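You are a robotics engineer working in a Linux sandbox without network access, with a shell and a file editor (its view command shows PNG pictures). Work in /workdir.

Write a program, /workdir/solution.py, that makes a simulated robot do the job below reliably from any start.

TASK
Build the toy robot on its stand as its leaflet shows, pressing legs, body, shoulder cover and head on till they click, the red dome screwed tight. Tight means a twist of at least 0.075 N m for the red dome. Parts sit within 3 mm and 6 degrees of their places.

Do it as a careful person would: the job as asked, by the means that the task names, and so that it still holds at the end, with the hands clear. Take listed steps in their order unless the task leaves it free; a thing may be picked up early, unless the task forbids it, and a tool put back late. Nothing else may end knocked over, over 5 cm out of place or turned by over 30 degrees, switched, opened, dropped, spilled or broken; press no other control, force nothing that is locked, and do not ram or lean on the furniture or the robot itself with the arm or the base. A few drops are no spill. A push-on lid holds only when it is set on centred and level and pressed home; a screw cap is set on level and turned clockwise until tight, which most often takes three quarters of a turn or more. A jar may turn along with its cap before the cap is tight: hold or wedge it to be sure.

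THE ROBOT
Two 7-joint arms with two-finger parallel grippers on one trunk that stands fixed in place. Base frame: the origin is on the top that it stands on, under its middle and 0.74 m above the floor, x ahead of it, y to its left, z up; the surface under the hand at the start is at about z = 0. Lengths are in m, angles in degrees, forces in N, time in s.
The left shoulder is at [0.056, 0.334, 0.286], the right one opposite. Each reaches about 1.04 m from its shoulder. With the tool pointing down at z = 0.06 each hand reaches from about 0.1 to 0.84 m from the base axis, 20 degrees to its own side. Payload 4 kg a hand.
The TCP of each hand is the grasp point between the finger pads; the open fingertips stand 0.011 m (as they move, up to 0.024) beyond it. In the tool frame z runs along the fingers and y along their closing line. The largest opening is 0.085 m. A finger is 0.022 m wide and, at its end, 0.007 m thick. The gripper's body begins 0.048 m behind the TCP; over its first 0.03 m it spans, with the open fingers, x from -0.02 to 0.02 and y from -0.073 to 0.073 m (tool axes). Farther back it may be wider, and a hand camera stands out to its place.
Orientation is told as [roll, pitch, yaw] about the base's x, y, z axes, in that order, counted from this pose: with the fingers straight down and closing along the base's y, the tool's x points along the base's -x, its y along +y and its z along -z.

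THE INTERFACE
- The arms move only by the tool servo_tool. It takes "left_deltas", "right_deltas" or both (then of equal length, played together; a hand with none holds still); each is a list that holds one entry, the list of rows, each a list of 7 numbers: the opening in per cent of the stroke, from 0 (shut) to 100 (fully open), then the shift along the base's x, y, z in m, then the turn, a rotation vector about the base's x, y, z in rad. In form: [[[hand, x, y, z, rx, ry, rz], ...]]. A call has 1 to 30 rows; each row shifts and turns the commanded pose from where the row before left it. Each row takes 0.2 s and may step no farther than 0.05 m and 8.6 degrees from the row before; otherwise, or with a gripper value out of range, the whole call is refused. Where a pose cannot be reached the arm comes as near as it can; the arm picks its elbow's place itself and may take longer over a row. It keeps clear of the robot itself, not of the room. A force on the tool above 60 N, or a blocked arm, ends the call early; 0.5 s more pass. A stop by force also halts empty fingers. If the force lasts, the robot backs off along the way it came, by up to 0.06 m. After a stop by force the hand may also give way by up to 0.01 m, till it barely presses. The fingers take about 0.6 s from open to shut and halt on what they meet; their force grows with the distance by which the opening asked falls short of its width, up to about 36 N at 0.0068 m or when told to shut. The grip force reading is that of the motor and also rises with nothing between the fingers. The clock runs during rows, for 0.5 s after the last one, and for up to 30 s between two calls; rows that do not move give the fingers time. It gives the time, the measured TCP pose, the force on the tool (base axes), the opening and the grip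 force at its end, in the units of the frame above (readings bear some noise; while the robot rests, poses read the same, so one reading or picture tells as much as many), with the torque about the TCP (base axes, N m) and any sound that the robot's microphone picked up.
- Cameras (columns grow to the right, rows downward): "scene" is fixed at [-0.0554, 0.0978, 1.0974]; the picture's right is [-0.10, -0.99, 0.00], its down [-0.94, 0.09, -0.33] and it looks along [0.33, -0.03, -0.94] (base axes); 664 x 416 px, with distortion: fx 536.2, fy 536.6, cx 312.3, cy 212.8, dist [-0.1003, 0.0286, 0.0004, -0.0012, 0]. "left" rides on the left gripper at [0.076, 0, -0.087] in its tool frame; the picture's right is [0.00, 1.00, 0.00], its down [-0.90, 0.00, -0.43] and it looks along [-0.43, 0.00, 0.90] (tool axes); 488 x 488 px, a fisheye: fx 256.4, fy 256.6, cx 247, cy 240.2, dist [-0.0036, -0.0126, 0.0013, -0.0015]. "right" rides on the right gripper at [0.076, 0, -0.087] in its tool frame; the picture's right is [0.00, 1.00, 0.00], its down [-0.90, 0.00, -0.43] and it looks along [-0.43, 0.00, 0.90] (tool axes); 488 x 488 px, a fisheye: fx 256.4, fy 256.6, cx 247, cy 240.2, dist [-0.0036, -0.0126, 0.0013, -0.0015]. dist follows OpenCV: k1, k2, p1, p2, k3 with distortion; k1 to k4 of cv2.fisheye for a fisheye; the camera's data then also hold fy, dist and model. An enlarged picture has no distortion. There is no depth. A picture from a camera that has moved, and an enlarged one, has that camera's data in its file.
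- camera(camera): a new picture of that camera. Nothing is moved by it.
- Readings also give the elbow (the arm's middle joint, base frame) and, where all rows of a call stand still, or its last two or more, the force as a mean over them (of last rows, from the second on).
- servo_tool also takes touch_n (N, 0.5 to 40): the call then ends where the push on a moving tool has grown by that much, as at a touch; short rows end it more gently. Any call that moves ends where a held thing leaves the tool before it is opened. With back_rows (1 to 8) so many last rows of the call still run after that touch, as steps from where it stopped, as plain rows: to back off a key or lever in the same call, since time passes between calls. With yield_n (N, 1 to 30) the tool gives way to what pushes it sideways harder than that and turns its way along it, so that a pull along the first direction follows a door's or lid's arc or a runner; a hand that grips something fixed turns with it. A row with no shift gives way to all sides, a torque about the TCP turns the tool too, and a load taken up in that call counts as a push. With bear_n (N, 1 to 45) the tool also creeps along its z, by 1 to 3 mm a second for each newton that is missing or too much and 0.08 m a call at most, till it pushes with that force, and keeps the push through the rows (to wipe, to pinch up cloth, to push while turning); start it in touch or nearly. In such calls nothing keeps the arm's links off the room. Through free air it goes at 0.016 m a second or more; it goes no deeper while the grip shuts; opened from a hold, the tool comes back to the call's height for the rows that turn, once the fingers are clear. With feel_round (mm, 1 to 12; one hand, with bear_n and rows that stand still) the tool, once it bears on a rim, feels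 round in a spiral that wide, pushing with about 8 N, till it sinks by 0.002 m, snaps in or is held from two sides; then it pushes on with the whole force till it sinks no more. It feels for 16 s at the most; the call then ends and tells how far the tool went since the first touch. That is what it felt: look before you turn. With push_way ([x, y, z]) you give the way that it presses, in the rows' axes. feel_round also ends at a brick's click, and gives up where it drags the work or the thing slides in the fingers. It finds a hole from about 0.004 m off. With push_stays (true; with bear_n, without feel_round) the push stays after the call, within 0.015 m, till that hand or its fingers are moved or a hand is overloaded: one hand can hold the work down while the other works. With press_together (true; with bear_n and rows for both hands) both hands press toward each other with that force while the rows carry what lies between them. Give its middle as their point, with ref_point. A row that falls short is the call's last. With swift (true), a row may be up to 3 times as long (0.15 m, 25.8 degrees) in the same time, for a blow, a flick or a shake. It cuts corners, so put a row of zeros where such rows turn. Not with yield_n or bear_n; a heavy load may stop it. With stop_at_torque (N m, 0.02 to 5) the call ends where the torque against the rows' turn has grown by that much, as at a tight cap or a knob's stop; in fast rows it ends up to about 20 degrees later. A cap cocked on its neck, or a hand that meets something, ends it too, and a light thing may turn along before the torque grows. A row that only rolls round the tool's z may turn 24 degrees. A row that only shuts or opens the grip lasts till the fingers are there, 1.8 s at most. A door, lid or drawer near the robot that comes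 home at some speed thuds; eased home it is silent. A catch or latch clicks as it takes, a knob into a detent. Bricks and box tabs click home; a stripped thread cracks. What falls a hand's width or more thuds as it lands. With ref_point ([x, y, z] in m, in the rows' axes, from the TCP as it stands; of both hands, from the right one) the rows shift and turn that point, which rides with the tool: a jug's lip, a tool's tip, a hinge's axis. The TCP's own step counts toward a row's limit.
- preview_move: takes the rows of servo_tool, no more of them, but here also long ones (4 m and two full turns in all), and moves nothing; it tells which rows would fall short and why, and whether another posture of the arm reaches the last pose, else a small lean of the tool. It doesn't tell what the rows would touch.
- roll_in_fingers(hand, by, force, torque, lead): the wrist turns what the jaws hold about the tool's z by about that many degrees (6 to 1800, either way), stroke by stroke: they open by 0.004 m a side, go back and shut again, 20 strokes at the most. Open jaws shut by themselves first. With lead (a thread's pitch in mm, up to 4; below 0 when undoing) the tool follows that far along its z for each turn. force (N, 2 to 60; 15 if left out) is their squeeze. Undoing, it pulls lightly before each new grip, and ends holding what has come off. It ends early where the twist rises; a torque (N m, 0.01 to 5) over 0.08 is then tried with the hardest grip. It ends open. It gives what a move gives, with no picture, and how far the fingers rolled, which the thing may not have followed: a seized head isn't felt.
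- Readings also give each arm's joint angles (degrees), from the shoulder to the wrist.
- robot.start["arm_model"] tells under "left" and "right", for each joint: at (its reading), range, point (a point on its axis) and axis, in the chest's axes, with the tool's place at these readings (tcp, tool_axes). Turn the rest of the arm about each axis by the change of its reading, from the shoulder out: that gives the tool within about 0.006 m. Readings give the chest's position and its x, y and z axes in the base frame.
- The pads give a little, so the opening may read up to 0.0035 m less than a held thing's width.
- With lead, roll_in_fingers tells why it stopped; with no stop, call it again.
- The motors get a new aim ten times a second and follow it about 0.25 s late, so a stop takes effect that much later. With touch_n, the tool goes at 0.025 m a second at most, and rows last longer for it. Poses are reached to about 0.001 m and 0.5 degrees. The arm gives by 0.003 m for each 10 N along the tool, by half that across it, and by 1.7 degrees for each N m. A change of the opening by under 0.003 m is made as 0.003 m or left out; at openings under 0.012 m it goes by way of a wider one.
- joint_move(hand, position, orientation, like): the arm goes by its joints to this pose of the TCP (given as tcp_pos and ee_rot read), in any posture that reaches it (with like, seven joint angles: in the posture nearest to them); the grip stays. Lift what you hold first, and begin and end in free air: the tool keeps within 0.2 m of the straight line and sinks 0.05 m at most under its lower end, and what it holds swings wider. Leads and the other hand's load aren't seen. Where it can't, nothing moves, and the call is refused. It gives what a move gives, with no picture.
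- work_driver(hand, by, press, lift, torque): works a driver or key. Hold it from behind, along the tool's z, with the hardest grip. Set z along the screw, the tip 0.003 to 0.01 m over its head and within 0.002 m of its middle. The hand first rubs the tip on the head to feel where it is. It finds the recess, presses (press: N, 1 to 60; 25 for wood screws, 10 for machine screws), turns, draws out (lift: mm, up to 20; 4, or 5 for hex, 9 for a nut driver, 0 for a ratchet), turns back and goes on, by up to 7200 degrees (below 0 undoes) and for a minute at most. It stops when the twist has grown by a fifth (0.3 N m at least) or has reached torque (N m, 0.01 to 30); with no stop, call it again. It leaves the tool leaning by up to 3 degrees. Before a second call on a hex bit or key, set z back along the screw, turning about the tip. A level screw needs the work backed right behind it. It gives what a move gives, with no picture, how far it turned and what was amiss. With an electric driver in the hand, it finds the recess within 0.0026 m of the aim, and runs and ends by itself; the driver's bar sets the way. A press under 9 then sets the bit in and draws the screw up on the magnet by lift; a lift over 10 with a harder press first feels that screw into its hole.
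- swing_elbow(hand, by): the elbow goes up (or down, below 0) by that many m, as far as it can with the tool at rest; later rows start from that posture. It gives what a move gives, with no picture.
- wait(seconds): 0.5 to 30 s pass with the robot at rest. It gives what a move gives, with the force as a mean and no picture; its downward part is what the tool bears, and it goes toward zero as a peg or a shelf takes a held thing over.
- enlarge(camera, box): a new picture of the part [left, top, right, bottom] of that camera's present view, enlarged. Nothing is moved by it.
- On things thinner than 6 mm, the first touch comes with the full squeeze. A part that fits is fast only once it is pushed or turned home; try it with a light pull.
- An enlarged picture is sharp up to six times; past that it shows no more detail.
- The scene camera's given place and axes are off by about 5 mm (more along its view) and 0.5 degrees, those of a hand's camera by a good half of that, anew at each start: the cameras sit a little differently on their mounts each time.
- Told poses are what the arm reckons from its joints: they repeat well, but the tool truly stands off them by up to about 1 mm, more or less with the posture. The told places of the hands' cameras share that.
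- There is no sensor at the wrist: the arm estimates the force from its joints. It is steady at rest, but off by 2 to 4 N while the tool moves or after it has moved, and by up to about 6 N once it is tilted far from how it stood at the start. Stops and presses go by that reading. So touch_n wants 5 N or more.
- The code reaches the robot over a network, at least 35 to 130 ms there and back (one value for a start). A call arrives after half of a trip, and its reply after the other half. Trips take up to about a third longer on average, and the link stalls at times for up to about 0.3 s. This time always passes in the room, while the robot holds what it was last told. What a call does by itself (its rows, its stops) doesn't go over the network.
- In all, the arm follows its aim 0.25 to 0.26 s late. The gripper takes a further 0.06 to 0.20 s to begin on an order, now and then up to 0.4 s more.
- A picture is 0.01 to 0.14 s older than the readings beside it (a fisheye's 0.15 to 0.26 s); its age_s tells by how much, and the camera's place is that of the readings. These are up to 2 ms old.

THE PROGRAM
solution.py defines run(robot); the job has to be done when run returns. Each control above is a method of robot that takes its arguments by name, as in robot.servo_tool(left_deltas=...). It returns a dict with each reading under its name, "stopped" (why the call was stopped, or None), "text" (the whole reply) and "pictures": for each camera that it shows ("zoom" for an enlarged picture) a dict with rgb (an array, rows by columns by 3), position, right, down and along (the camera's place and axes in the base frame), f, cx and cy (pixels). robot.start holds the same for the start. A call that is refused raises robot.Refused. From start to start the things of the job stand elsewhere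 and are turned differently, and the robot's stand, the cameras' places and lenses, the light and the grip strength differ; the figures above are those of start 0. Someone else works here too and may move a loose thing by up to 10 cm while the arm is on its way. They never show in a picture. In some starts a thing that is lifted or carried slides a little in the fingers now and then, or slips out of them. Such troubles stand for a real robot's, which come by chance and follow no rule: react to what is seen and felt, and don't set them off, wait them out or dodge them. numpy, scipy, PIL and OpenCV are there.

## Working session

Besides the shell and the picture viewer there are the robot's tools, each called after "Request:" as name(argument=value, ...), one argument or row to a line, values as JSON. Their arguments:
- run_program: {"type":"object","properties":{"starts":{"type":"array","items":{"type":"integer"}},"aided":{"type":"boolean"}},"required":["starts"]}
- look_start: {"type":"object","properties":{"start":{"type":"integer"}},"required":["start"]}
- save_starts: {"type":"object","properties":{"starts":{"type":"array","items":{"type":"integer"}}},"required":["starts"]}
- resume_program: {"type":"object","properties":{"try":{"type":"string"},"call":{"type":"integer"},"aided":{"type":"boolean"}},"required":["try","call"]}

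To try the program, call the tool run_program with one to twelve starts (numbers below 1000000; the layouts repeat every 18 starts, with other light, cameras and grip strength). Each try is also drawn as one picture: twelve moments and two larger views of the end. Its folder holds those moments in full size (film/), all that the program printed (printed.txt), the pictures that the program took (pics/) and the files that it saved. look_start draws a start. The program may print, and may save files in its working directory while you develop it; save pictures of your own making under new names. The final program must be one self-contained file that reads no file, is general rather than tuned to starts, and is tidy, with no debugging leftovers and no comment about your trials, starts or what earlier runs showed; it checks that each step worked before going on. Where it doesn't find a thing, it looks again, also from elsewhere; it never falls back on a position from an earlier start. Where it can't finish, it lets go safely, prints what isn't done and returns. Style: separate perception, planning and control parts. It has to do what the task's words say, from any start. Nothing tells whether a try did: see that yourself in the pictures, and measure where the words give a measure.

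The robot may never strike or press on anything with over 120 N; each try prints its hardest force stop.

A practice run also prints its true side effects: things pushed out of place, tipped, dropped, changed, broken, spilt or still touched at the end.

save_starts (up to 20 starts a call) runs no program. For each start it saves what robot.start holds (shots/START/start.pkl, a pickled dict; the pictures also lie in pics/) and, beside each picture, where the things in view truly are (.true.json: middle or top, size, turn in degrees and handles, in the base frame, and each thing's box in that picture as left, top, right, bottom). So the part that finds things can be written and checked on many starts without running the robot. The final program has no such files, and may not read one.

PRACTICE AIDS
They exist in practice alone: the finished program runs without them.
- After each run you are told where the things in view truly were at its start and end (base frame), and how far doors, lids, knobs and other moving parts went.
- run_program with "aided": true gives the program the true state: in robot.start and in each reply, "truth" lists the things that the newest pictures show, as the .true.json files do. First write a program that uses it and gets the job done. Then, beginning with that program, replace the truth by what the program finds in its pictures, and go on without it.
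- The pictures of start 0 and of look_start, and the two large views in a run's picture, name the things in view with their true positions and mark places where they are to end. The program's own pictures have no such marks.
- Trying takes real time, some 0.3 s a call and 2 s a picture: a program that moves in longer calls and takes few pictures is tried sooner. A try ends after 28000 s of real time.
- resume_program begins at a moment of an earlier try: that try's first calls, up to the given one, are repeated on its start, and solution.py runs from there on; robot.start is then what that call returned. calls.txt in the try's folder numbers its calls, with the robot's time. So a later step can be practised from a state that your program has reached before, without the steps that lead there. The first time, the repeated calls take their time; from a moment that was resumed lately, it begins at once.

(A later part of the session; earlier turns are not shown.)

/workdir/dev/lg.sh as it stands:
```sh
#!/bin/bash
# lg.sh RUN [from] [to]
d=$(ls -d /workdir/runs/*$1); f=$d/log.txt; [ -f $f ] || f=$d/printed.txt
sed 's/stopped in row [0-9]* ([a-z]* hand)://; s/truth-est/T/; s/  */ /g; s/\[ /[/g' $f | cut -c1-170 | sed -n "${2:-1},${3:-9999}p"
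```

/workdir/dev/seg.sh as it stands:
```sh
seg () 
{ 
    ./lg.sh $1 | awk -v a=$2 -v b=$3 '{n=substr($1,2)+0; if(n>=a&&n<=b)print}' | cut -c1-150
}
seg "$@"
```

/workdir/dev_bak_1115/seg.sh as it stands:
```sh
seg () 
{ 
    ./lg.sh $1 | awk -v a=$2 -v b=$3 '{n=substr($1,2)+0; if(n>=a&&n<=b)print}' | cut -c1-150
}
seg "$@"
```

```bash
cd /workdir/dev; cat h_build.py
```

```text
# ======================================================================================================================
# Control: taking, putting down and fitting one part
# ======================================================================================================================

TWIST, PRESS, CLICK = 0.12, 14.0, (30.0, 39.0)
SURROUNDINGS = Boxes.spanning((-0.04, 0.04, -0.04, 0.04, -0.02, 0.01)).corners()


class Fitter:
    """The handling of single parts; each move is checked by sight or touch."""

    def __init__(self, crew, scout):
        self.crew, self.scout, self.bench = crew, scout, crew.bench

    def grip(self, part, pick):
        """Goes to a part, makes sure that it is still there and closes the fingers on it."""
        hand, width = self.crew.engage(pick.arm.side), grasps_of(part.shape).widths[pick.grasp]
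        part.pose = pick.pose
        if not self.crew.travel(hand, pick.posture):
            hand.set_opening(width + PLAY)
            if not self.crew.travel(hand, pick.posture):
                raise Setback(f'there is no way to the {part.kind}')
        views = self.scout.side_views(hand, [part], part.middle) + [hand.look_at(part.hull)]
        found = refit(part, views, self.bench.others(part), belief(0.001, 0.7))
        hook('take', self, part, found, views, pick, width)
        rival = reconsider(found, views, self.bench.others(part)) if found.share < 0.55 else found
        if sure(rival) and rival.share > found.share + 0.1:
            part.become(rival)
            raise Setback(f'the {part.kind} lies another way than it seemed')
        if found.share < min(0.4, 0.7 * part.share) or apart(part.shape, found.pose, part.pose) > 0.006:
            raise Setback(f'the {part.kind} is no longer where it was')
        part.become(found)
        tool, start, hand.opening = part.pose @ pick.hold, hand.tool, width + PLAY
        if hand.approach(tool, -tool[:3, 2], (0.045, 0.03)) and hand.approach(tool, -tool[:3, 2], (0.015, 0), 0.004, 8):
            hand.set_opening(0.0)
            off = inverse(tool) @ hand.tool
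            note('gripped', hand.width, width, off[:3, 3] / MM, np.degrees(rotvec(off[:3, :3])))
            if max(width - 0.005, 0.0012) < hand.width < width + 0.002:
                hand.hold = pick.hold @ pose(rot(rotvec(off[:3, :3]) * EY), off[:3, 3] * (1 - EY))
                return hand
            hand.set_opening(max(width, hand.width) + PLAY)
        hand.glide(start, 0.012)
        raise Setback(f'the fingers did not get a proper hold of the {part.kind}')

    def take(self, part, pick):
        """Grips a part and notes how it looks in the fingers."""
        hand = self.grip(part, pick)
        hand.load, hand.imprint = part, None
        view = hand.look_at(part.hull)
        hand.imprint = Imprint(part, hand.tool, view, self.bench.others(part))
        hook('hold', self, hand, hand.imprint.first, view)
        hand.holds_at(hand.imprint.first.pose)

    def lift(self, hand):
        """Raises the load, and goes on while that brings it clear of something close by."""
        tools = shifted(hand.tool, np.arange(STANDOFF, 0.135, 0.01)[:, None] * EZ)
        gaps = hand.boxes.at(tools).gap(self.crew.obstacles(hand), 0.02)
        enough = np.r_[(gaps[:-1] > 0.015) | (np.diff(gaps) < -0.0005), True]
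        if hand.glide(tools[enough.argmax()], 0.01)['stopped']:
            raise Setback(f'the {hand.load.kind} did not come up')

    def check_hold(self, hand, planned, view=None, least=0.0):
        """Sees whether the load has shifted in the fingers by more than the least, and too far from the plan."""
        part, view = hand.load, view or hand.look_at(hand.load.hull)
        found = hand.imprint.follow(part.pose, hand.tool, view)
        if found.share < 0.33 and len(hand.imprint) > 70:
            hook('hold', self, hand, found, view)
            hand.imprint = None
            raise Setback(f'the {part.kind} has shifted far in the fingers')
        fresh = Imprint(found, hand.tool, view, self.bench.others(part))
        if (found.share > 0.72 or len(hand.imprint) < 8) and len(fresh) > 1.3 * len(hand.imprint):
            note('reimprint', len(hand.imprint), len(fresh))
            hand.imprint, found = fresh, fresh.first
        hook('hold', self, hand, found, view)
        if apart(part.shape, found.pose, part.pose) > least:
            hand.holds_at(found.pose)
        if apart(part.shape, part.pose, hand.tool @ inverse(planned)) > 0.005:
            raise Setback(f'the {part.kind} slid in the fingers')

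    def let_go(self, hand):
        """Opens the fingers a little and draws the hand back."""
        hand.load = None
        hand.set_opening(min(hand.width + PLAY, STROKE))
        tool = hand.tool
        hand.glide(shifted(tool, -STANDOFF * tool[:3, 2]), 0.012)

    def shove(self, part, push):
        """Slides a part along with the shut fingers."""
        hand = self.crew.engage(push.arm.side)
        hand.set_opening(0.0)
        if not self.crew.travel(hand, push.posture):
            raise Setback(f'there is no way to the {part.kind}')
        back = -push.tool[:3, 2]
        if hand.approach(push.tool, back, (0.03,)) and hand.approach(push.tool, back, (0.01, 0), 0.004, 8):
            hand.approach(push.tool, push.way, (1,), 0.003)
            part.pose = shifted(part.pose, (hand.tool - push.tool)[:3, 3] * (1 - EZ) - 0.004 * unit(push.way))
            hand.glide(shifted(hand.tool, -0.003 * unit(push.way)))
        note('shoved', push.way / MM, (hand.tool - push.tool)[:3, 3] / MM)
        hand.glide(shifted(hand.tool, STANDOFF * back), 0.012)

    def deliver(self, hand, itinerary, pick, aside=False):
        """Brings the load to the best place for it; gives the seat if that was one."""
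        part, planned = hand.load, hand.hold
        placing = itinerary.destination(pick._replace(hold=planned, posture=hand.posture), aside)
        if placing is None or not self.crew.travel(hand, placing.posture):
            raise Setback(f'the {part.kind} cannot be put anywhere')
        hook('placing', self, hand, placing)
        hover = hand.tool
        try:
            self.check_hold(hand, planned)
            (self.insert if placing.seat else self.put_down)(hand, placing, planned)
        except TROUBLES as setback:
            if isinstance(setback, Slip):
                part.pose, part.share = placing.pose, 0.1
            hand.glide(hover if hand.load else shifted(hand.tool, max((hover - hand.tool)[2, 3], 0.0) * EZ), 0.01)
            raise
        return placing.seat

    def put_down(self, hand, placing, planned):
        part = hand.load
        if hand.approach(placing.pose @ hand.hold, EZ, (0.012,)):
            self.check_hold(hand, planned)
            if hand.approach(placing.pose @ hand.hold, EZ, (0.006,)):
                hand.approach(placing.pose @ hand.hold, EZ, (-0.002,), 0.001, 5)
        note('put down', (part.pose - placing.pose)[:3, 3] / MM, hand.reading('contact_force'))
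        if (part.pose - placing.pose)[2, 3] > 0.008:
            self.bench.bumps = Boxes.join([self.bench.bumps, part.shape.boxes.at(placing.pose)])
            raise Astray(f'something lies where the {part.kind} was to go')
        self.let_go(hand)
        part.pose = placing.pose

    def abandon(self, hand):
        """Lowers a load over a free spot, just as it is held, till it touches."""
        part = hand.load
        for spot in self.bench.free_spots(part, 8):
            if self.crew.reach(hand, shifted(hand.tool, spot + 0.1 * EZ - part.middle)):
                break
        down = shifted(hand.tool, -part.hull[:, 2].min() * EZ)
        if hand.approach(down, EZ, (0.045,)):
            hand.approach(down, EZ, (-0.015,), 0.002, 6)
        self.let_go(hand)

    def insert(self, hand, placing, planned):
        """Measures the seat, feels the load into it and lets go."""
        part, seat, doubt = hand.load, placing.seat, Doubt()
        for _ in range(3):
            views, hover = self.scout.side_views(hand, seat.hosts, seat.mouths.mean(0)), hand.tool
            self.measure(seat, part, views, belief((0.002, 0.002, 0.001), (1.0, 1.0, 2.0)), 0.003)
            if hand.approach(placing.pose @ hand.hold, EZ, (seat.joint.entry + 0.008,)):
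                if self.feel_in(hand, placing, planned, views, doubt):
                    break
            hand.glide(hover, 0.01)
            self.check_hold(hand, planned)
        else:
            raise Astray(f'the {part.kind} does not go in')
        self.leave(hand, placing)

    def leave(self, hand, placing):
        """Lets go of a load that is on its seat; a dome that is held from above is screwed down first."""
        part = hand.load
        if placing.seat.joint.screws and slant(-hand.tool[:3, 2]) < 12:
            self.screw(hand, placing.seat)
            part.fast = True
        self.let_go(hand)
        part.pose = placing.pose

    def push_on(self, hand, seat):
        """Sets a load straight that has gone some way into its seat; tells whether it then went home."""
        part = hand.load
        placing = Placing(seat, inverse(seat.pose) @ part.shape.likest(seat.pose, part.pose), 0.0)
        home = placing.pose @ hand.hold
        hand.glide(shifted(home, (seat.offset(part)[2] + seat.joint.entry) * EZ), 0.002)
        if self.press_home(hand, home, placing):
            self.leave(hand, placing)
            return True
        self.back_off(hand, seat)
        return False

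    def measure(self, seat, part, views, prior, spread):
        """Brings the poses of a seat's hosts up to date, if the views show enough of them."""
        for host in seat.hosts:
            others = self.bench.others(host, part)
            if sum(len(Outline(host.shape, host.pose, view, boxes_of(others))) for view in views) > 20:
                found = refit(host, views, others, prior, spread)
                hook('host', self, host, found, views)
                moved = host.kind not in FURNISHINGS and apart(host.shape, host.pose, found.pose) > 0.005
                if found.share < (0.4 if moved else 0.22):
                    self.bench.astray = [host] if host.kind in FURNISHINGS else self.bench.of_kind('stand')
                    raise Astray(f'the {host.kind} is not where it should be')
                host.become(found)

    def look_in(self, hand, seat):
        """A view of the load and of its seat."""
        return hand.look_at(np.concatenate([hand.load.hull, seat.mouths.mean(0) + SURROUNDINGS]))

    def feel_in(self, hand, placing, planned, views, doubt):
        """Lowers the load onto its seat, spot after spot while the hosts stay put; tells whether it went home."""
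        part, seat, entry = hand.load, placing.seat, placing.seat.joint.entry
        view, others = self.look_in(hand, seat), self.bench.others(*seat.hosts)
        self.check_hold(hand, planned, view)
        self.measure(seat, part, views + [hand.past_load(view)], belief(0.001, 1.0), 0.001)
        doubt.renew(unit(seat.mouths.mean(0) - view.eye))
        shown = showing(seat.hosts, view, others)[0]
        for _ in range(4):
            home, aim = placing.pose @ hand.hold, doubt.likeliest()
            tool = shifted(home, aim)
            if hand.approach(tool, EZ, (entry + 0.008, entry + 0.005)):
                hand.approach(tool, EZ, (entry + 0.0025, placing.drop or -0.003), 0.001, 6)
            landing = (hand.tool - home)[:3, 3]
            note('probe', aim[:2] / MM, landing / MM, 'entry', entry / MM, f'shown {shown:.2f}')
            if part.fast or (landing[2] < entry - seat.joint.bite and self.press_home(hand, home, placing)):
                return True
            doubt.rule_out(aim, landing)
            view = self.back_off(hand, seat)
            stayed = showing(seat.hosts, view, others)[0] >= 0.6 * shown
            hand.glide(shifted(hand.tool, max(entry + 0.008 - (hand.tool - home)[2, 3], 0.0) * EZ), 0.005)
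            if not stayed:
                note('host moved')
                break
            self.check_hold(hand, planned, least=0.0008)
        return False

    def back_off(self, hand, seat):
        """Raises the load a little and gives a view of its seat; if the hosts come along, it leaves the load there."""
        part, low, others = hand.load, hand.tool, self.bench.others(*seat.hosts)
        hand.glide(shifted(low, 0.003 * EZ))
        view, tool = self.look_in(hand, seat), hand.tool
        hosts = [refit(host, [view], others, belief(0.003, 2.0), 0.003) for host in seat.hosts]
        hand.glide(shifted(tool, 0.0035 * EZ))
        view = self.look_in(hand, seat)
        risen = [Thing(host.kind, hand.tool @ inverse(tool) @ host.pose) for host in hosts]
        note('backed off', showing(risen, view, others)[1], showing(hosts, view, others)[1])
        if not seat.joint.drop and showing(risen, view, others)[1] > 1.1 * showing(hosts, view, others)[1] + 3:
            hand.glide(low)
            self.let_go(hand)
            raise Astray(f'the {part.kind} is stuck')
        return view

    def press_home(self, hand, home, placing):
        """Presses a load that has entered its seat till it clicks or is down; tells whether it got there."""
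        part, joint, level = hand.load, placing.seat.joint, home[2, 3] + placing.drop
        if not joint.clicks:
            return joint.screws or hand.tool[2, 3] < level + 0.001 or hand.press(PRESS)[2, 3] < level + 0.003
        for force in CLICK:
            hand.press(force)
            if part.fast:
                return True
        return False

    def screw(self, hand, seat):
        """Turns the dome down from straight above until the twist has twice shown it to be tight."""
        hand.load, place, tight = None, np.r_[seat.mouths[0, :2], hand.tool[2, 3] - 0.002], 0
        hand.set_opening(hand.width + PLAY)
        for _ in range(6):
            hand.approach(pose(align(hand.tool[:3, 2], -EZ) @ hand.tool[:3, :3], place), EZ, (0.004, 0.002, 0))
            reply = hand.call(hand.robot.roll_in_fingers, hand=hand.side, by=720, force=15, torque=TWIST, lead=1.0)
            note('screw', (hand.tool[:3, 3] - place) / MM, reply['stopped'], reply.get('fingers rolled'), hand.width)
            hand.opening, tight = hand.width, tight + ('twist' in (reply['stopped'] or ''))
            if tight == 2:
                return
        raise Setback('the dome does not come tight')

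    def straighten(self, part, pick, bearing):
        """Turns a seated part to a bearing, past it both ways so that what it sits on comes round, too."""
        hand = self.grip(part, pick)
        level = part.pose
        for degrees in (3.5, -3.5, 0.0):
            R = turn(EZ, bearing + degrees - heading(level[:3, 0]))
            part.pose = pose(R @ level[:3, :3], level[:3, 3])
            hand.glide(part.pose @ hand.hold)
        self.let_go(hand)


# ======================================================================================================================
# Control: the job, step by step
# ======================================================================================================================

class Builder:
    """Works through the leaflet and takes a step up again after a setback."""

    PATIENCE = 16

    def __init__(self, robot):
        self.bench = Bench()
        self.crew = Crew(robot, self.bench)
        self.scout, self.arms = Scout(self.crew), list(self.crew.arms.values())
        self.fitter, self.fitted = Fitter(self.crew, self.scout), {kind: [] for kind in LEAFLET}
        self.handlings, self.failed, self.doubtful = collections.Counter(), collections.defaultdict(list), False

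    def undone(self):
        return [kind for kind in LEAFLET if len(self.fitted[kind]) < COUNTS[kind]]

    def step(self):
        """The kind of part that is next, and how many of them are fitted."""
        kind = (self.undone() or ['stand'])[0]
        return kind, len(self.fitted[kind])

    def postures(self):
        return {side: hand.posture for side, hand in self.crew.hands.items()}

    def build(self):
        self.scout.survey()
        self.fitted['stand'] = self.bench.of_kind('stand')
        self.doubtful = not sure(self.fitted['stand'][0])
        while self.undone() or self.doubtful:
            kind, _ = step = self.step()
            if self.handlings[step] > self.PATIENCE:
                raise Setback(f'the {kind} could not be fitted')
            hook('step', self, kind)
            self.handlings[step] += 1
            try:
                if self.doubtful:
                    self.review()
                else:
                    self.advance(kind, self.handlings[step] - 1)
                    self.doubtful = not self.undone()
            except TROUBLES as setback:
                print('Setback:', setback)
                self.doubtful |= isinstance(setback, (Astray, Slip))

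    def loose(self, kind):
        """The loose parts of a kind; one that has not been seen yet stands in as lost."""
        if len(self.bench.of_kind(kind)) < COUNTS[kind]:
            self.bench.things.append(Thing(kind, pose(p=(0.3, 0.2, -0.2)), 0.0))
        return [part for part in self.bench.of_kind(kind) if part not in self.fitted[kind]]

    def advance(self, kind, handled):
        """Brings a part of this kind to its seat, or to a place from which it can be gripped better."""
        joint, hemmed = LEAFLET[kind], []
        for part in filter(self.scout.examine, self.loose(kind)):
            seats = [seat for seat in seats_on(kind, joint, self.fitted[joint.host])
                     if not seat.taken(kind, self.bench, part)]
            for seat in seats:
                if (part.fast or not joint.fastens) and seat.holds(part):
                    return self.tick_off(part, seat)
            caught = [seat for seat in seats if seat.has_caught(part)]
            itinerary = Itinerary(self.bench, self.arms, part, caught or seats,
                                  DEAD_END if caught else REGRASP + handled, self.failed[kind])
            pick = itinerary.pick(part.pose, self.postures(), self.crew.active)
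            if pick:
                return self.handle(part, itinerary, pick, seats)
            hemmed.append(itinerary)
        self.failed[kind].clear()
        for itinerary in hemmed:
            push = shove_for(itinerary, self.postures())
            if push:
                return self.fitter.shove(itinerary.part, push)
        self.handlings[self.step()] += 3
        raise Setback(f'no {kind} was found that can be gripped')

    def handle(self, part, itinerary, pick, seats):
        hand = self.crew.hands[pick.arm.side]
        self.bench.things.sort(key=lambda thing: thing is not part)
        self.failed[part.kind].append(pick)
        try:
            self.fitter.take(part, pick)
            seat = pick.placing.seat
            if not (seat in seats and seat.has_caught(part) and self.fitter.push_on(hand, seat)):
                self.fitter.lift(hand)
                seat = self.fitter.deliver(hand, itinerary, pick)
        finally:
            self.set_aside(hand, itinerary, pick)
        self.failed[part.kind].pop()
        if seat in seats and (part.fast or not seat.joint.fastens):
            views = self.scout.side_views(hand, [part], part.middle) + [hand.look_at(part.hull)]
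            if not (self.is_seated(part, views) or part.fast):
                raise Setback(f'the {part.kind} does not sit in its place')
            self.tick_off(part, seat)

    def tick_off(self, part, seat):
        part.pose = part.shape.likest(part.pose, seat.pose)
        self.fitted[part.kind].append(part)
        if part.kind == 'dome':
            self.straighten()

    def set_aside(self, hand, itinerary, pick):
        """Puts down what the hand still holds."""
        for _ in range(3):
            try:
                if hand.load and hand.imprint is not None:
                    hand.glide(shifted(hand.tool, 0.015 * EZ), touch_n=10)
                    self.fitter.deliver(hand, itinerary, pick, aside=True)
            except TROUBLES as setback:
                print('Setback:', setback)
        if hand.load:
            self.fitter.abandon(hand)

    def is_seated(self, part, views):
        found = refit(part, views, self.bench.others(part), belief(0.002, 2.0), 0.004)
        hook('seated', self, part, found, views)
        if found.share < 0.25 or np.linalg.norm(found.middle - part.middle) > 0.004:
            return False
        part.become(found)
        return True

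    def is_covered(self, part):
        """Whether the part that keeps this one in its place is fitted, or has been left on top of it."""
        keeper = LEAFLET[part.kind].keeper
        ways = [other.middle - part.middle for other in self.bench.of_kind(keeper)]
        return bool(self.fitted.get(keeper)) or any(np.hypot(x, y) < 0.03 and 0.015 < z < 0.07 for x, y, z in ways)

    def straighten(self):
        """Turns the toy, which the dome's twist has taken along as far as its joints have play, to face the front."""
        (head,), seats = self.fitted['head'], seats_on('head', LEAFLET['head'], self.fitted['cover'])
        itinerary = Itinerary(self.bench, self.arms, head, seats, DEAD_END)
        pick = itinerary.pick(head.pose, self.postures(), self.crew.active)
        if pick:
            self.fitter.straighten(head, pick, heading(self.fitted['stand'][0].pose[:3, 0]))

    def review(self):
        """Finds the stand again with what is built on it; a part that has come off it counts as loose again."""
        stand, parts = self.fitted['stand'][0], [part for kind in LEAFLET for part in self.fitted[kind]]
        for board in self.bench.astray:
            if board is not stand:
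                self.scout.follow_board(board)
        toy = toy_on(stand, parts)
        if not self.scout.examine(toy, [stand, *parts]):
            self.handlings[self.step()] += 3
            raise Astray('the stand was not found')
        for thing in [*parts, stand]:
            thing.pose = toy.pose @ inverse(stand.pose) @ thing.pose
        for part in parts:
            if not (part.fast or self.is_covered(part)):
                if not self.is_seated(part, self.scout.views_of(part, heading(stand.pose[:3, 1]))):
                    self.fitted[part.kind].remove(part)
        self.doubtful, self.bench.astray = False, []

    def finish(self):
        """Takes the hands away and tells what is not done."""
        if self.undone():
            print('Not done:', ', '.join(self.undone()))
        if self.crew.active:
            self.crew.park(self.crew.hands[self.crew.active])


def run(robot):
    builder = Builder(robot)
    for stage in (builder.build, builder.finish):
        try:
            stage()
        except TROUBLES as setback:
            print('Given up:', setback)
    hook('end', builder)
```

```bash
cd /workdir/dev; cat e_plan.py; ./seg.sh 049_start255 2440 2560
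```

```text
# ======================================================================================================================
# Planning: how a part gets from where it lies to its seat
# ======================================================================================================================

ROOM = Boxes.join([TABLE, WALL_AND_SHELF, SIDE_WALL, MAST])
PARKING = {'left': np.radians([-70, 21, 0, 81, 0, 78, -90]), 'right': np.radians([-42, 8, 0, 108, 0, 64, 48])}
VIEWING = (turn(EZ, np.arange(0.0, 360, 30))[:, None] @ turn(EX, np.array([0.0, -20, 20]))[:, None, None]
           @ turn(EY, np.array([0.0, -20, 20, -40]))[:, None, None, None]).reshape(-1, 3, 3) @ TOOL_DOWN
SHOVING = np.concatenate([VIEWING, turn(EZ, np.arange(0.0, 360, 20)) @ turn(EY, -58.0) @ TOOL_DOWN])
UNSEEN_HEIGHTS = ((0.0, 0.11), (0.49, 0.2), (0.54, 0.3))
STANDOFF, HOVER, REGRASP, DEAD_END = 0.07, 0.04, 2.2, 100.0


class Bench:
    """What stands on the table, what has been felt there or is astray, and the corners of what was looked over."""

    def __init__(self):
        self.things, self.clutter, self.bumps, self.astray = [], NOTHING, NOTHING, []
        self.low = self.high = np.zeros(2)

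    def of_kind(self, kind):
        return [thing for thing in self.things if thing.kind == kind]

    def others(self, *without):
        return [thing for thing in self.things if thing not in without]

    def obstacles(self, *without):
        sides = [(-1.5, self.low[1] - 0.06), (self.high[1] + 0.06, 1.5)] if self.of_kind('leaflet') else [(-1.5, 1.5)]
        unseen = Boxes.spanning(*[(x, 0.7, *side, 0.0, z) for side in sides for x, z in UNSEEN_HEIGHTS])
        return Boxes.join([ROOM, unseen, self.clutter, boxes_of(self.others(*without))])

    def free_spots(self, part, count=24):
        """The level spots with the most room for a part."""
        spots = lattice((0.12, self.low[1] + 0.05), (0.46, self.high[1] - 0.05), 0.015).reshape(-1, 3)
        ring = 0.5 * part.shape.size * turn(EZ, np.arange(0.0, 360, 45)) @ EX
        heights = top_heights(spots[:, None] + ring, plates_of(self.things))
        spots = (spots + heights[:, :1] * EZ)[np.ptp(heights, axis=1) < MM]
        taken = [solids_of(self.others(part)), self.clutter, self.bumps, boxes_of(self.astray).grown(0.1)]
        room = Boxes.join(taken).clearance(spots + 0.015 * EZ)
        worth = np.where(room > 0.5 * part.shape.size + 0.004, np.minimum(room, 0.08), -np.inf)
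        worth, kept = worth - 0.03 * np.linalg.norm(spots - part.middle, axis=1), []
        while len(kept) < count and np.isfinite(worth).any():
            kept.append(spots[worth.argmax()])
            worth[np.linalg.norm(spots - kept[-1], axis=1) < 0.04] = -np.inf
        return np.reshape(kept, (-1, 3))


class Seat:
    """A place for a part on its hosts; a part that sits on two lies in line with them."""

    def __init__(self, joint, place, hosts):
        self.joint, self.place, self.hosts = joint, place, hosts

    @property
    def mouths(self):
        return np.array([carry(host.pose @ self.place, [self.joint.mouth])[0] for host in self.hosts])

    @property
    def pose(self):
        """The level pose straight under the mouths, which is the one to aim at even if the hosts lean."""
        mouths, across = self.mouths, (self.hosts[0].pose @ self.place)[:3, 0]
        if len(mouths) > 1:
            across = (mouths[1] - mouths[0]) * np.sign((mouths[1] - mouths[0]) @ across)
        R = turn(EZ, heading(across))
        return pose(R, mouths.mean(0) - R @ self.joint.mouth)

    @property
    def overhang(self):
        """The level way that leads the part away from the host."""
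        return self.pose[:3, :3] @ self.joint.aside

    def holds(self, part):
        return apart(part.shape, part.pose, self.pose) < 0.0035

    def offset(self, part):
        """Where the part's peg is, from the mouth."""
        return carry(part.shape.likest(part.pose, self.pose), [self.joint.peg])[0] - self.mouths.mean(0)

    def has_caught(self, part):
        """Whether the part has gone some way into a tight seat, about as it should."""
        x, y, z = self.offset(part)
        return (not self.joint.drop and np.hypot(x, y) < 0.004 and -self.joint.entry - 0.003 < z < -0.001
                and angle(inverse(self.pose) @ part.shape.likest(part.pose, self.pose)) < 15)

    def taken(self, kind, bench, *without):
        """Whether a part of this kind sits there."""
        peg = carry(self.pose, [self.joint.peg])[0]
        return any(np.linalg.norm((carry(thing.pose, [self.joint.peg])[0] - peg)[:2]) < 0.006
                   for thing in bench.of_kind(kind) if thing not in without)


def seats_on(kind, joint, hosts):
    groups = [hosts] if kind == 'hip' else [[host] for host in hosts]
    return [Seat(joint, place, group) for group in groups for place in joint.places]


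@functools.cache
def jaw_boxes(width):
    """The room that the fingers take as they close on a thing of this width."""
    wide = finger_boxes(width + PLAY)
    return Boxes.join([finger_boxes(width)[:2], wide[:4], wide[4:].grown(1.5 * MM)])


def penalty(gaps, least, ample):
    return np.where(gaps < least, np.inf, ramp(gaps, ample, least))


def hand_costs(tools, widths, obstacles, strict=1.0):
    """What it costs to have the hand at each tool pose, for its tilt and for tight room."""
    tilts, widths = slant(-tools[..., :3, 2]), np.broadcast_to(widths, tools.shape[:-2])
    costs = np.where((tilts < 95) & (tools[..., 2, 3] > 0), (tilts / 55) ** 2, np.inf)
    for width in np.unique(widths):
        chosen = np.isfinite(costs) & (widths == width)
        costs[chosen] += penalty(jaw_boxes(width).at(tools[chosen]).gap(obstacles, 0.005), 0.0015 * strict, 0.005)
    chosen = np.isfinite(costs)
    costs[chosen] += penalty(PALM.at(tools[chosen]).gap(obstacles, 0.016), 0.002 + 0.004 * strict, 0.016)
    return costs


class Arm:
    """One arm as the planner sees it, with the other one parked."""

    def __init__(self, side, chains):
        other = next(name for name in chains if name != side)
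        self.side, self.chain = side, chains[side]
        self.partner = chains[other].boxes(PARKING[other])

    def postures(self, tools, obstacles):
        """The postures that reach the tool poses with the arm clear: the index of the pose, the posture, its cost."""
        index, q, awkward = self.chain.postures(tools)
        costs = 1.5 * awkward + penalty(self.chain.room(q, Boxes.join([obstacles, self.partner])), 0.008, 0.03)
        body = Boxes.join([self.partner, self.chain.column.grown(0.015)])
        costs += penalty(PALM.at(tools).gap(body), 0.005, 0.02)[index]
        keep = costs < 3.0
        return index[keep], q[keep], costs[keep]

    def costs(self, tools):
        index, _, costs = self.postures(tools, ROOM)
        least = np.full(len(tools), np.inf)
        np.minimum.at(least, index, costs)
        return least

    def viewpoint(self, thing, bearing, distance, obstacles, others, near):
        """The cost and the posture for a good look down at a thing from about this bearing."""
        swing, steep, farther = (v.ravel() for v in np.meshgrid([0, -25, 25, -50, 50], [36, 24, 48, 10], [1, 1.3, 1.7]))
        sights = -turn(EZ, 1.0 * bearing + swing) @ turn(EY, 1.0 * steep) @ EZ
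        eyes = thing.middle - sights * distance * farther[:, None]
        probes = thing.middle + 0.6 * (thing.hull - thing.middle)
        hidden = np.array([others.hide(probes[probes[:, 2] >= thing.middle[2]], eye).mean() for eye in eyes])
        seen = sights @ (VIEWING @ CAMERA_AXES)
        x, y = np.moveaxis(seen[..., :2] / np.maximum(seen[..., 2:], 0.01), -1, 0)
        framed = (np.abs(x) < 0.3) & (-0.5 < y) & (y < 0.22)
        costs = (np.abs(swing) / 30 + np.abs(steep - 36) / 18 + 2 * (farther - 1) + 4 * hidden
                 + slant(-VIEWING[:, None, :, 2]) / 50 + np.where(framed, 0, np.inf))
        order = np.argsort(costs, axis=None)[:np.isfinite(costs).sum()]
        for batch in np.array_split(order, len(order) // 120):
            turned, eye = np.unravel_index(batch, costs.shape)
            tools = pose(VIEWING[turned], eyes[eye] - VIEWING[turned] @ CAMERA_PLACE)
            clear = hand_boxes(STROKE).at(tools).gap(Boxes.join([obstacles, self.partner]), 0.03) > 0.022
            index, postures, awkward = self.postures(tools[clear], obstacles)
            totals = costs.ravel()[batch[clear][index]] + awkward + 0.25 * np.abs(postures - near).max(1)
            if (awkward < 1.2).any():
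                return totals.min(), postures[totals.argmin()]
        return np.inf, None

    def entrance(self, tool, shifts, hand, obstacles, near):
        """The posture at the first shift of the tool pose, if the hand can go straight from that to each shift."""
        ways = [shifted(tool, np.linspace(0, 1, 8)[1:, None] * shift) for shift in shifts]
        everything = Boxes.join([obstacles, self.partner, self.chain.column])
        if hand.at(np.concatenate(ways)).gap(everything, 0.002).min() < 0.0:
            return None
        _, postures, costs = self.postures(tool[None], obstacles)
        for q in postures[np.argsort(costs + 0.08 * np.abs(postures - near).sum(1))][:4]:
            paths = [self.chain.follow(q, way) for way in ways]
            if all(path is not None and self.chain.room(path, obstacles).min() > 0.005 for path in paths):
                return paths[0][-1]
        return None


class Berth:
    """A pose in which a part is taken or left; `costs` rates it by arm, drop, likeness, grasp and half turn."""

    def __init__(self, shape, T, obstacles, arms, seat=None, toll=0.0):
        self.shape, self.seat, self.toll, self.onward, self.lies = shape, seat, toll, DEAD_END, shape.likenesses()
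        self.drops = np.linspace(0, seat.joint.drop, 1 + int(seat.joint.drop / 0.0066)) if seat else np.zeros(1)
        self.poses = shifted(T @ self.lies, self.drops[:, None, None] * EZ)
        grasps = grasps_of(shape)
        holds = grasps.tools[:, None] @ HALF_TURN
        tools = self.poses[:, :, None, None] @ holds
        costs = hand_costs(tools, grasps.widths[:, None], obstacles)
        costs += self.surcharges(holds, grasps.centres, grasps.spreads)
        widths = np.broadcast_to(grasps.widths[:, None], costs.shape)
        for rise in (0.015, 0.035, 0.06) if arms[0] else ():
            free = np.isfinite(costs)
            raised = hand_costs(shifted(tools[free], rise * EZ), widths[free], obstacles, 0.0)
            costs[free] += np.where(np.isfinite(raised), 0, np.inf)
        self.costs = np.array([costs + self.arm_costs(arm, tools, costs, grasps.groups) if arm else costs + 0.3
                               for arm in arms])

    def surcharges(self, holds, centres, spreads):
        """What a drop costs, a hold that the push into the seat would twist or tip, and one that spoils the view."""
        if self.seat is None:
            return np.zeros(self.poses.shape[:2] + holds.shape[:2])
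        poses, joint = self.poses[:, :, None, None], self.seat.joint
        tools = poses @ holds
        levers = carry(poses, centres[:, None, None])[..., 0, :] - carry(self.seat.pose, [joint.peg])
        twists = np.abs((np.cross(levers, EZ) * tools[..., :3, 1]).sum(-1)) / spreads[:, None]
        tipping = np.linalg.norm(levers[..., :2], axis=-1) / 0.02 * joint.clicks
        sights = unit(carry(tools, [CAMERA_PLACE]) - carry(poses, [self.shape.middle]))[..., 0, :]
        blind = 0.6 * ramp(slant(sights), 25, 10) + 1.5 * ramp(sights @ self.seat.overhang, -0.002, -0.006)
        costs = 50 * self.drops[:, None, None, None] + 0.3 * twists + tipping ** 2 + blind
        if joint.screws:
            upright = (slant(-holds[..., :3, 2]) < 6) & (np.linalg.norm(holds[..., :2, 3], axis=-1) < 0.002)
            costs += np.where(upright, 0.0, 2 * REGRASP)
        return costs

    @staticmethod
    def arm_costs(arm, tools, costs, groups):
        """The arm's costs, worked out once for all holds that turn the tool alike."""
        _, likeness, grasp, half = np.indices(costs.shape, sparse=True)
        keys = np.broadcast_to((likeness * (groups.max() + 1) + groups[grasp]) * 2 + half, costs.shape)
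        order = np.argsort(costs, axis=None)[:np.isfinite(costs).sum()]
        used, first = np.unique(keys.ravel()[order], return_index=True)
        table = np.full(keys.max() + 1, np.inf)
        table[used] = arm.costs(tools.reshape(-1, 4, 4)[order[first]])
        return table[keys]

    @property
    def leaving(self):
        return self.costs.min((1, 2))

    @property
    def taking(self):
        return self.costs[:, 0].min(1) + grasps_of(self.shape).flaws[:, None]

    def strike(self, side, grasp, half, likeness=slice(None)):
        """Rules out a hold that has failed a closer check, and doubts those that turn the tool alike."""
        groups, costs = grasps_of(self.shape).groups, self.costs[side % len(self.costs)]
        costs[:, likeness, groups == groups[grasp], half] += 0.7
        costs[:, likeness, grasp, half] = np.inf


def grounded(shape, T):
    """The pose in which the shape, turned as in T, touches the table at the origin."""
    corners = shape.hull @ T[:3, :3].T
    return pose(T[:3, :3], -corners.mean(0) * (1 - EZ) - corners[:, 2].min() * EZ)


class Placing(NamedTuple):
    """Where to leave a part: the seat if any, its pose in that, how far above it is let go, the posture over it."""
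    seat: Seat
    lie: np.ndarray
    drop: float
    posture: np.ndarray = None

    @property
    def pose(self):
        return self.seat.pose @ self.lie if self.seat else self.lie


class Pick(NamedTuple):
    """How to take a part: its pose, the tool's pose in it, the posture from which the hand goes in, where it goes."""
    arm: Arm
    pose: np.ndarray
    grasp: int
    half: int
    hold: np.ndarray
    posture: np.ndarray
    placing: Placing = None


class Itinerary:
    """The cheapest ways of a part to one of the seats, by way of a holder or the table where it needs another grip."""

    def __init__(self, bench, arms, part, seats, regrasp, failed=()):
        self.bench, self.arms, self.part, self.grasps = bench, arms, part, grasps_of(part.shape)
        self.obstacles, self.regrasp, self.checks, shape = bench.obstacles(part), regrasp, 250, part.shape
        self.failed = [(arms.index(pick.arm), pick.grasp, pick.half) for pick in failed]
        self.goals = [self.berth(seat.pose, seat) for seat in seats]
        holder = HOLDERS.get(part.kind)
        boards = [board for board in bench.things if holder and board.kind == holder.host and board.share]
        holders = seats_on(part.kind, holder, boards) if holder else []
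        self.stops = [self.berth(seat.pose, seat) for seat in holders
                      if not seat.taken(part.kind, bench, part) and self.fits(seat)]
        for T, margin in shape.rests:
            rolls = not shape.turns and abs(T[2, 2]) < 0.99
            if margin > 9:
                self.stops.append(Berth(shape, T, TABLE, [None], toll=1.4 * max(ramp(margin, 25, 10), rolls)))
        self.last_resort = Berth(shape, grounded(shape, part.pose), TABLE, [None])
        self.rate()

    def berth(self, T, seat=None):
        """The berth at a pose, without the holds that have failed before."""
        berth = Berth(self.part.shape, T, self.obstacles, self.arms, seat)
        for hold in self.failed:
            berth.strike(*hold)
        return berth

    def fits(self, seat):
        others = Boxes.join([boxes_of(self.bench.others(self.part, *seat.hosts)), self.bench.clutter])
        return self.part.shape.boxes.at(seat.pose).gap(others) > 0.002

    def rate(self):
        """Works out what remains to be paid after each stop, and with each arm, grasp and half turn."""
        berths, taking = self.goals + self.stops, [stop.taking + stop.toll * self.regrasp for stop in self.stops]
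        leaving = np.broadcast_arrays(*[berth.leaving for berth in berths], np.zeros((len(self.arms), 1, 1)))[:-1]
        onward = np.r_[np.zeros(len(self.goals)), np.full(len(self.stops), DEAD_END)]
        for _ in range(4):
            totals = leaving + onward[:, None, None, None]
            self.remaining, self.next = totals.min(0), totals.argmin(0)
            onward[len(self.goals):] = [min(self.regrasp + (each + self.remaining).min(), DEAD_END) for each in taking]
        for berth, value in zip(berths, onward):
            berth.onward = value

    def totals(self, berth):
        """What the whole way from a berth costs, by arm, likeness, grasp and half turn."""
        return berth.costs[:, 0] + (self.grasps.flaws[:, None] + self.remaining)[:, None]

    def pick(self, T, postures, active, bound=DEAD_END):
        """The best way to take the part from a pose that has been checked all the way to a seat, or None."""
        start, switching = self.berth(T), [arm.side != active for arm in self.arms]
        while self.checks > 0:
            totals = self.totals(start) + 0.4 * np.reshape(switching, (-1, 1, 1, 1))
            if totals.min() > bound:
                break
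            self.checks -= 1
            side, likeness, grasp, half = np.unravel_index(totals.argmin(), totals.shape)
            arm, T, hold = self.arms[side], start.poses[0, likeness], self.grasps.tools[grasp] @ HALF_TURN[half]
            tool, berth = T @ hold, (self.goals + self.stops)[self.next[side, grasp, half]]
            posture = arm.entrance(tool, [-STANDOFF * tool[:3, 2], STANDOFF * EZ], self.hand(grasp), self.obstacles,
                                   postures[arm.side])
            if posture is None:
                start.strike(side, grasp, half, likeness)
                continue
            pick = Pick(arm, T, grasp, half, hold, posture)
            placing = next(self.placings(pick, [berth], 1.0), None)
            if placing and self.leads_on(pick, placing, berth, postures):
                return pick._replace(placing=placing)
            berth.strike(side, grasp, half)
            self.rate()
        return None

    def hand(self, grasp):
        return Boxes.join([jaw_boxes(self.grasps.widths[grasp]), PALM])

    def leads_on(self, pick, placing, berth, postures):
        """Whether the part can be carried to its placing and, if that is only a stop, be taken on from there."""
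        arm, loaded = pick.arm, Boxes.join([self.hand(pick.grasp), self.part.shape.boxes.at(inverse(pick.hold))])
        router = Router(arm.chain, Boxes.join([self.obstacles, arm.partner]), loaded, [pick.posture, placing.posture])
        return router.route() and (berth in self.goals or self.pick(
            placing.pose, postures | {arm.side: placing.posture}, arm.side, berth.onward - self.regrasp + 2.0))

    def destination(self, pick, aside):
        """Where to bring the part as it is really held: as planned if that still goes; aside is on the table."""
        berths = [berth for berth in self.goals + self.stops if not (aside and berth.seat)]
        planned = None if aside else self.checked(pick, pick.placing, 0.0)
        return planned or next(itertools.chain(self.placings(pick, berths, 0.0),
                                               self.placings(pick, [self.last_resort], 0.0)), None)

    def placings(self, pick, berths, strict):
        """The ways to leave the part in one of the berths, the best first."""
        grasps, grasp, hold, options = self.grasps, pick.grasp, pick.hold, []
        for berth in berths:
            obstacles = self.obstacles if berth.seat else TABLE
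            costs = hand_costs(berth.poses @ hold, grasps.widths[grasp], obstacles, strict)
            costs += berth.surcharges(hold[None, None], grasps.centres[[grasp]], grasps.spreads[[grasp]])[..., 0, 0]
            if berth.seat:
                costs += pick.arm.costs((berth.poses @ hold).reshape(-1, 4, 4)).reshape(costs.shape)
            order = np.argsort(costs, axis=None)[:min(np.isfinite(costs).sum(), 4 if berth.seat else 1)]
            options += [(costs.flat[k] + berth.onward, berth, *np.unravel_index(k, costs.shape)) for k in order]
        for _, berth, drop, likeness in sorted(options, key=lambda option: option[0]):
            T = berth.poses[0, likeness]
            lies = [berth.lies[likeness]] if berth.seat else self.on_table(berth, T, pick.arm, grasp, hold, strict)
            yield from filter(None, (self.checked(pick, Placing(berth.seat, lie, berth.drops[drop]), strict)
                                     for lie in lies))

    def checked(self, pick, placing, strict):
        """The placing with its posture if the hand can get in and out, else None."""
        tool, hand = shifted(placing.pose, placing.drop * EZ) @ pick.hold, self.hand(pick.grasp)
        shifts = [HOVER * EZ, -STANDOFF * tool[:3, 2]]
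        if placing.seat:
            out, aside = (placing.seat.joint.entry - placing.drop) * EZ, placing.seat.overhang
            shifts = [out + aside + HOVER * EZ, out + 0.008 * EZ, shifts[1]]
        posture = pick.arm.entrance(tool, shifts, hand.grown((strict - 1) * MM), self.obstacles, pick.posture)
        return None if posture is None else placing._replace(posture=posture)

    def on_table(self, berth, rest, arm, grasp, hold, strict):
        """Poses on free spots in which the part can be left so and then be taken with a better grip."""
        grasps = self.grasps
        moves = pose(turn(EZ, np.arange(0.0, 360, 30)), self.bench.free_spots(self.part)[:, None]).reshape(-1, 4, 4)
        costs = hand_costs(moves @ rest @ hold, grasps.widths[grasp], self.obstacles, strict)
        moves, costs = moves[np.argsort(costs)[:120]], np.sort(costs)[:120]
        costs += arm.costs(moves @ rest @ hold)
        totals = self.totals(berth)
        ceiling, onward = totals.min() + 2.0, np.full(len(moves), np.inf if strict else DEAD_END)
        for _ in range(6):
            side, likeness, then, half = best = np.unravel_index(totals.argmin(), totals.shape)
            if totals[best] < ceiling:
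                tools = moves @ berth.poses[0, likeness] @ grasps.tools[then] @ HALF_TURN[half]
                onward = np.minimum(onward, hand_costs(tools, grasps.widths[then], self.obstacles)
                                    + self.arms[side].costs(tools) + totals[best] - berth.costs[0, 0][best[1:]])
            totals[side, :, grasps.groups == grasps.groups[then]] = np.inf
        order = np.argsort(costs + onward)[:4]
        return moves[order[np.isfinite(costs + onward)[order]]] @ rest


class Shove(NamedTuple):
    """A push with the shut fingers: the tool's pose behind the part, the way, the posture from which it goes in."""
    arm: Arm
    tool: np.ndarray
    way: np.ndarray
    posture: np.ndarray


def promising_slides(itinerary):
    """The clear slides of a part that let it be gripped or bring it nearer to a free spot, the best first."""
    part, spots = itinerary.part, itinerary.bench.free_spots(itinerary.part)
    ways = np.concatenate([length * turn(EZ, np.arange(0.0, 360, 20)) @ EX for length in (0.02, 0.04, 0.06)])
    tracks = shifted(part.pose, np.linspace(0, 1, 7)[:, None, None] * ways + 0.003 * EZ)
    gaps = part.shape.boxes.at(tracks).gap(itinerary.obstacles, 0.001)
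    ways, spots = ways[gaps.min(0) > gaps[0] - 0.0015], spots[spots[:, 0] > 0.2] - part.middle
    before, after = np.linalg.norm(spots, axis=1), np.linalg.norm(spots - ways[:, None], axis=2)
    costs = np.minimum([itinerary.totals(itinerary.berth(shifted(part.pose, way))).min() for way in ways], DEAD_END)
    costs -= 40 * (before.min(initial=1) - after.min(1, initial=1))
    return ways[np.argsort(costs)[:np.sum(costs < DEAD_END - 0.4)]]


def shove_for(itinerary, postures):
    """A push that slides a hemmed-in part to where the fingers have more room for it, or None."""
    part, obstacles, hand = itinerary.part, itinerary.obstacles, hand_boxes(0.0)
    tips = carry(part.pose, [part.shape.weight]) - tip_reach(0.0) * SHOVING[:, :, 2]
    tips[:, 2] = part.hull[:, 2].min() + 0.004 - carry(pose(SHOVING), hand.corners())[..., 2].min(1)
    entering = Boxes.join(hand.at(pose(p=-back * EZ)) for back in (0.0, 0.02, 0.04))
    for way in promising_slides(itinerary):
        tools = pose(SHOVING, tips - np.arange(0.01, 0.08, 0.002)[:, None, None] * unit(way))
        tools = tools[(entering.at(tools).gap(part.boxes, 0.004) > 0.003).argmax(0), np.arange(len(SHOVING))]
        way = way + 0.004 * unit(way)
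        room = hand_costs(tools, 0.0, obstacles) + hand_costs(shifted(tools, way), 0.0, obstacles)
        tools, room = tools[np.isfinite(room)], room[np.isfinite(room)]
        costs = np.array([room + arm.costs(tools) for arm in itinerary.arms])
        for k in np.argsort(costs, axis=None)[:min(np.isfinite(costs).sum(), 10)]:
            arm, tool = itinerary.arms[k // len(tools)], tools[k % len(tools)]
            posture = arm.entrance(tool, [-STANDOFF * tool[:3, 2], way], hand, obstacles, postures[arm.side])
            if posture is not None:
                return Shove(arm, tool, way, posture)
    return None


class Doubt:
    """The odds of where a hole lies about the place where it is seen; they spread most along the line of sight."""

    SPOTS = lattice((-0.005, -0.005), (0.0051, 0.0051), 0.0002)

    def __init__(self):
        self.odds = self.missed = np.ones(self.SPOTS.shape[:2])

    def renew(self, sight):
        """Starts from a new look; what was felt before still counts, but less."""
        along = unit(sight * (1 - EZ))
        distances = np.hypot(self.SPOTS @ along / (1.1 * MM), self.SPOTS @ np.cross(EZ, along) / (0.6 * MM))
        self.odds, self.missed = (1 + distances ** 2 / 4) ** -3, self.missed ** 0.7

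    def likeliest(self):
        return self.SPOTS.reshape(-1, 3)[cv2.GaussianBlur(self.odds * self.missed, (0, 0), 2.0).argmax()]

    def rule_out(self, *spots):
        distances = np.min([np.linalg.norm((self.SPOTS - spot)[..., :2], axis=-1) for spot in spots], 0)
        self.missed = self.missed * (0.05 + 0.95 * ramp(distances, 0.35 * MM, 0.75 * MM))
[2445 3858s] seated antenna 284 2 [-0.39 -0.46 -0.19] [-0.67 0.2 -0.19] share 0.61 T [0.17 0.15 0.65] tilt 1 yaw -37.0
[2445 3858s] ===== antenna cpu 348 rss 382 now 304
[2457 3872s] search antenna 285 2 [-3.25 -15.86 7.1 ] [-42.18 82.35 75.31] share 0.62 T [0.97 -0.26 1.39] tilt 87 yaw 74.0
[2465 3895s] examine antenna 286 2 [-0.06 0.26 1.86] [169.09 -56.5 -14.86] share 0.68 T [1.03 -0.52 -0.47] tilt 87 yaw 74.0
[2473 3922s] shoved [-32. 55.43 0. ] [-29.45 52.14 -0.75]
[2474 3924s] ===== antenna cpu 358 rss 382 now 304
[2482 3944s] examine antenna 287 2 [29.25 -48.47 3.37] [-11.59 -11.13 -176.31] share 0.41 T [0.24 -3.42 -3.84] tilt 87 yaw 74.0
[2490 3963s] examine antenna 288 2 [-0.86 -2.95 -3.29] [16.37 26.54 174.58] share 0.66 T [1.1 -0.48 -0.55] tilt 87 yaw 74.0
[2498 3988s] shoved [41.35 -15.05 0. ] [38.33 -15.85 0.2 ]
[2499 3990s] ===== antenna cpu 370 rss 382 now 304
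[2508 4010s] examine antenna 289 2 [-37.13 14.49 -0.01] [-157.24 51.47 10.94] share 0.68 T [1.46 0.01 -0.54] tilt 87 yaw 74.0
[2516 4028s] examine antenna 290 2 [0.68 0.26 -0.24] [-170.58 55.77 11.57] share 0.64 T [0.78 -0.24 -0.3 ] tilt 87 yaw 74.0
[2524 4053s] shoved [-32. 55.43 0. ] [-31.6 52.32 0.31]
[2525 4055s] ===== antenna cpu 381 rss 382 now 304
[2533 4075s] examine antenna 291 2 [31.79 -48.11 3.79] [-3.68 7.55 -175.94] share 0.39 T [0.49 -3.79 -4.09] tilt 87 yaw 74.0
[2541 4094s] examine antenna 292 2 [-0.62 -3.35 -3.74] [5.52 -1.53 176.17] share 0.67 T [1.11 -0.44 -0.35] tilt 87 yaw 74.0
[2549 4120s] shoved [-32. 55.43 0. ] [-29.48 54.63 -0.55]
[2550 4122s] ===== antenna cpu 393 rss 382 now 304
[2558 4142s] examine antenna 293 2 [30.13 -53.62 0.87] [172.34 -51.5 -6.04] share 0.56 T [0.06 -1.08 -1.22] tilt 87 yaw 74.0
```

```bash
cd /workdir/dev; cat dv.py; ls /workdir/runs/049_start255 | head -5; ls /workdir/runs/049_start255/pics | tail -30; ls /workdir/runs/049_start255/film
```

```text
import os; os.environ['OMP_NUM_THREADS']=os.environ['OPENBLAS_NUM_THREADS']='1'
exec(open('/workdir/dev/devfit.py').read()); cv2.setNumThreads(1)
import glob
S0=pickle.load(open('/workdir/shots/0/start.pkl','rb'))
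chains={s:Chain(S0['arm_model'][s],S0['chest position']) for s in ('left','right')}; arms=[Arm(s,chains) for s in chains]
def rundir(r): return sorted(glob.glob(f'/workdir/runs/*{r}'))[-1]
def state(r,n=None):
    fs=sorted(glob.glob(rundir(r)+'/state_*.pkl'),key=lambda f:int(f.split('_')[-1][:-4])); s=pickle.load(open(fs[n] if n is not None and n<20 else fs[-1] if n is None else rundir(r)+f'/state_{n}.pkl','rb'))
    b=Bench(); b.things=[Thing(*x) for x in s['things']]; b.clutter=Boxes(*s['cloths']); b.low,b.high=s['low'],s['high']
    return b,{k:[b.things[i] for i in v] for k,v in s['fitted'].items()},s
def snapshot(r,n):
    d=pickle.load(open(glob.glob(rundir(r)+f'/v{n:03d}_*.pkl')[0],'rb')); vs=[]; ms={}
    for o in d['views']:
        m=ms.setdefault(o['offset'].tobytes(),Mount()); m.offset,m.cast,m.doubt=o['offset'],o['cast'],0.0005
        v=View(dict(rgb=cv2.imdecode(o['rgb'],1),right=o['told'][:3,0],down=o['told'][:3,1],along=o['told'][:3,2],position=o['told'][:3,3],f=o['f'],cx=o['centre'][0],cy=o['centre'][1]),m,Boxes(*o['hand'])); v.sag=o['sag']; vs.append(v)
    return vs,[Thing(*x) for x in d['things']],[Thing(*x) for x in d['others']],d['truth']
def showsnaps(r,ns,cols=4,size=400,overlay=True):
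    ims=[]
    for n in ns:
        vs,ts,os_,_=snapshot(r,n)
        for v in vs: ims.append(label(cv2.resize(draw(v,[(t.shape,t.pose) for t in ts]*overlay,boxes_of(os_)),(size,size),interpolation=cv2.INTER_AREA),f'{n} {ts[0].kind if ts else ""}'))
    grid(ims,cols)
if __name__=='__main__' and len(sys.argv)>2 and sys.argv[0].endswith('dv.py'):
    showsnaps(sys.argv[1],[int(x) for x in sys.argv[2].split(',')],*[int(x) for x in sys.argv[3:]])
calls.txt
film
film.png
log.txt
pics
927_zoom.json
927_zoom.png
931_zoom.json
931_zoom.png
935_zoom.json
935_zoom.png
938_zoom.json
938_zoom.png
945_zoom.json
945_zoom.png
952_zoom.json
952_zoom.png
955_zoom.json
955_zoom.png
959_zoom.json
959_zoom.png
963_zoom.json
963_zoom.png
976_zoom.json
976_zoom.png
980_zoom.json
980_zoom.png
984_zoom.json
984_zoom.png
988_zoom.json
988_zoom.png
991_zoom.json
991_zoom.png
998_zoom.json
998_zoom.png
00_0s.png
01_105s.png
02_284s.png
03_443s.png
04_842s.png
05_1298s.png
06_1772s.png
07_2419s.png
08_3298s.png
09_3858s.png
10_4512s.png
11_4763s.png
```

```bash
cd /workdir/dev; python3 dv.py 049_start255 285,286,287,288,289,291 4 420
```

```text
(no output)
```

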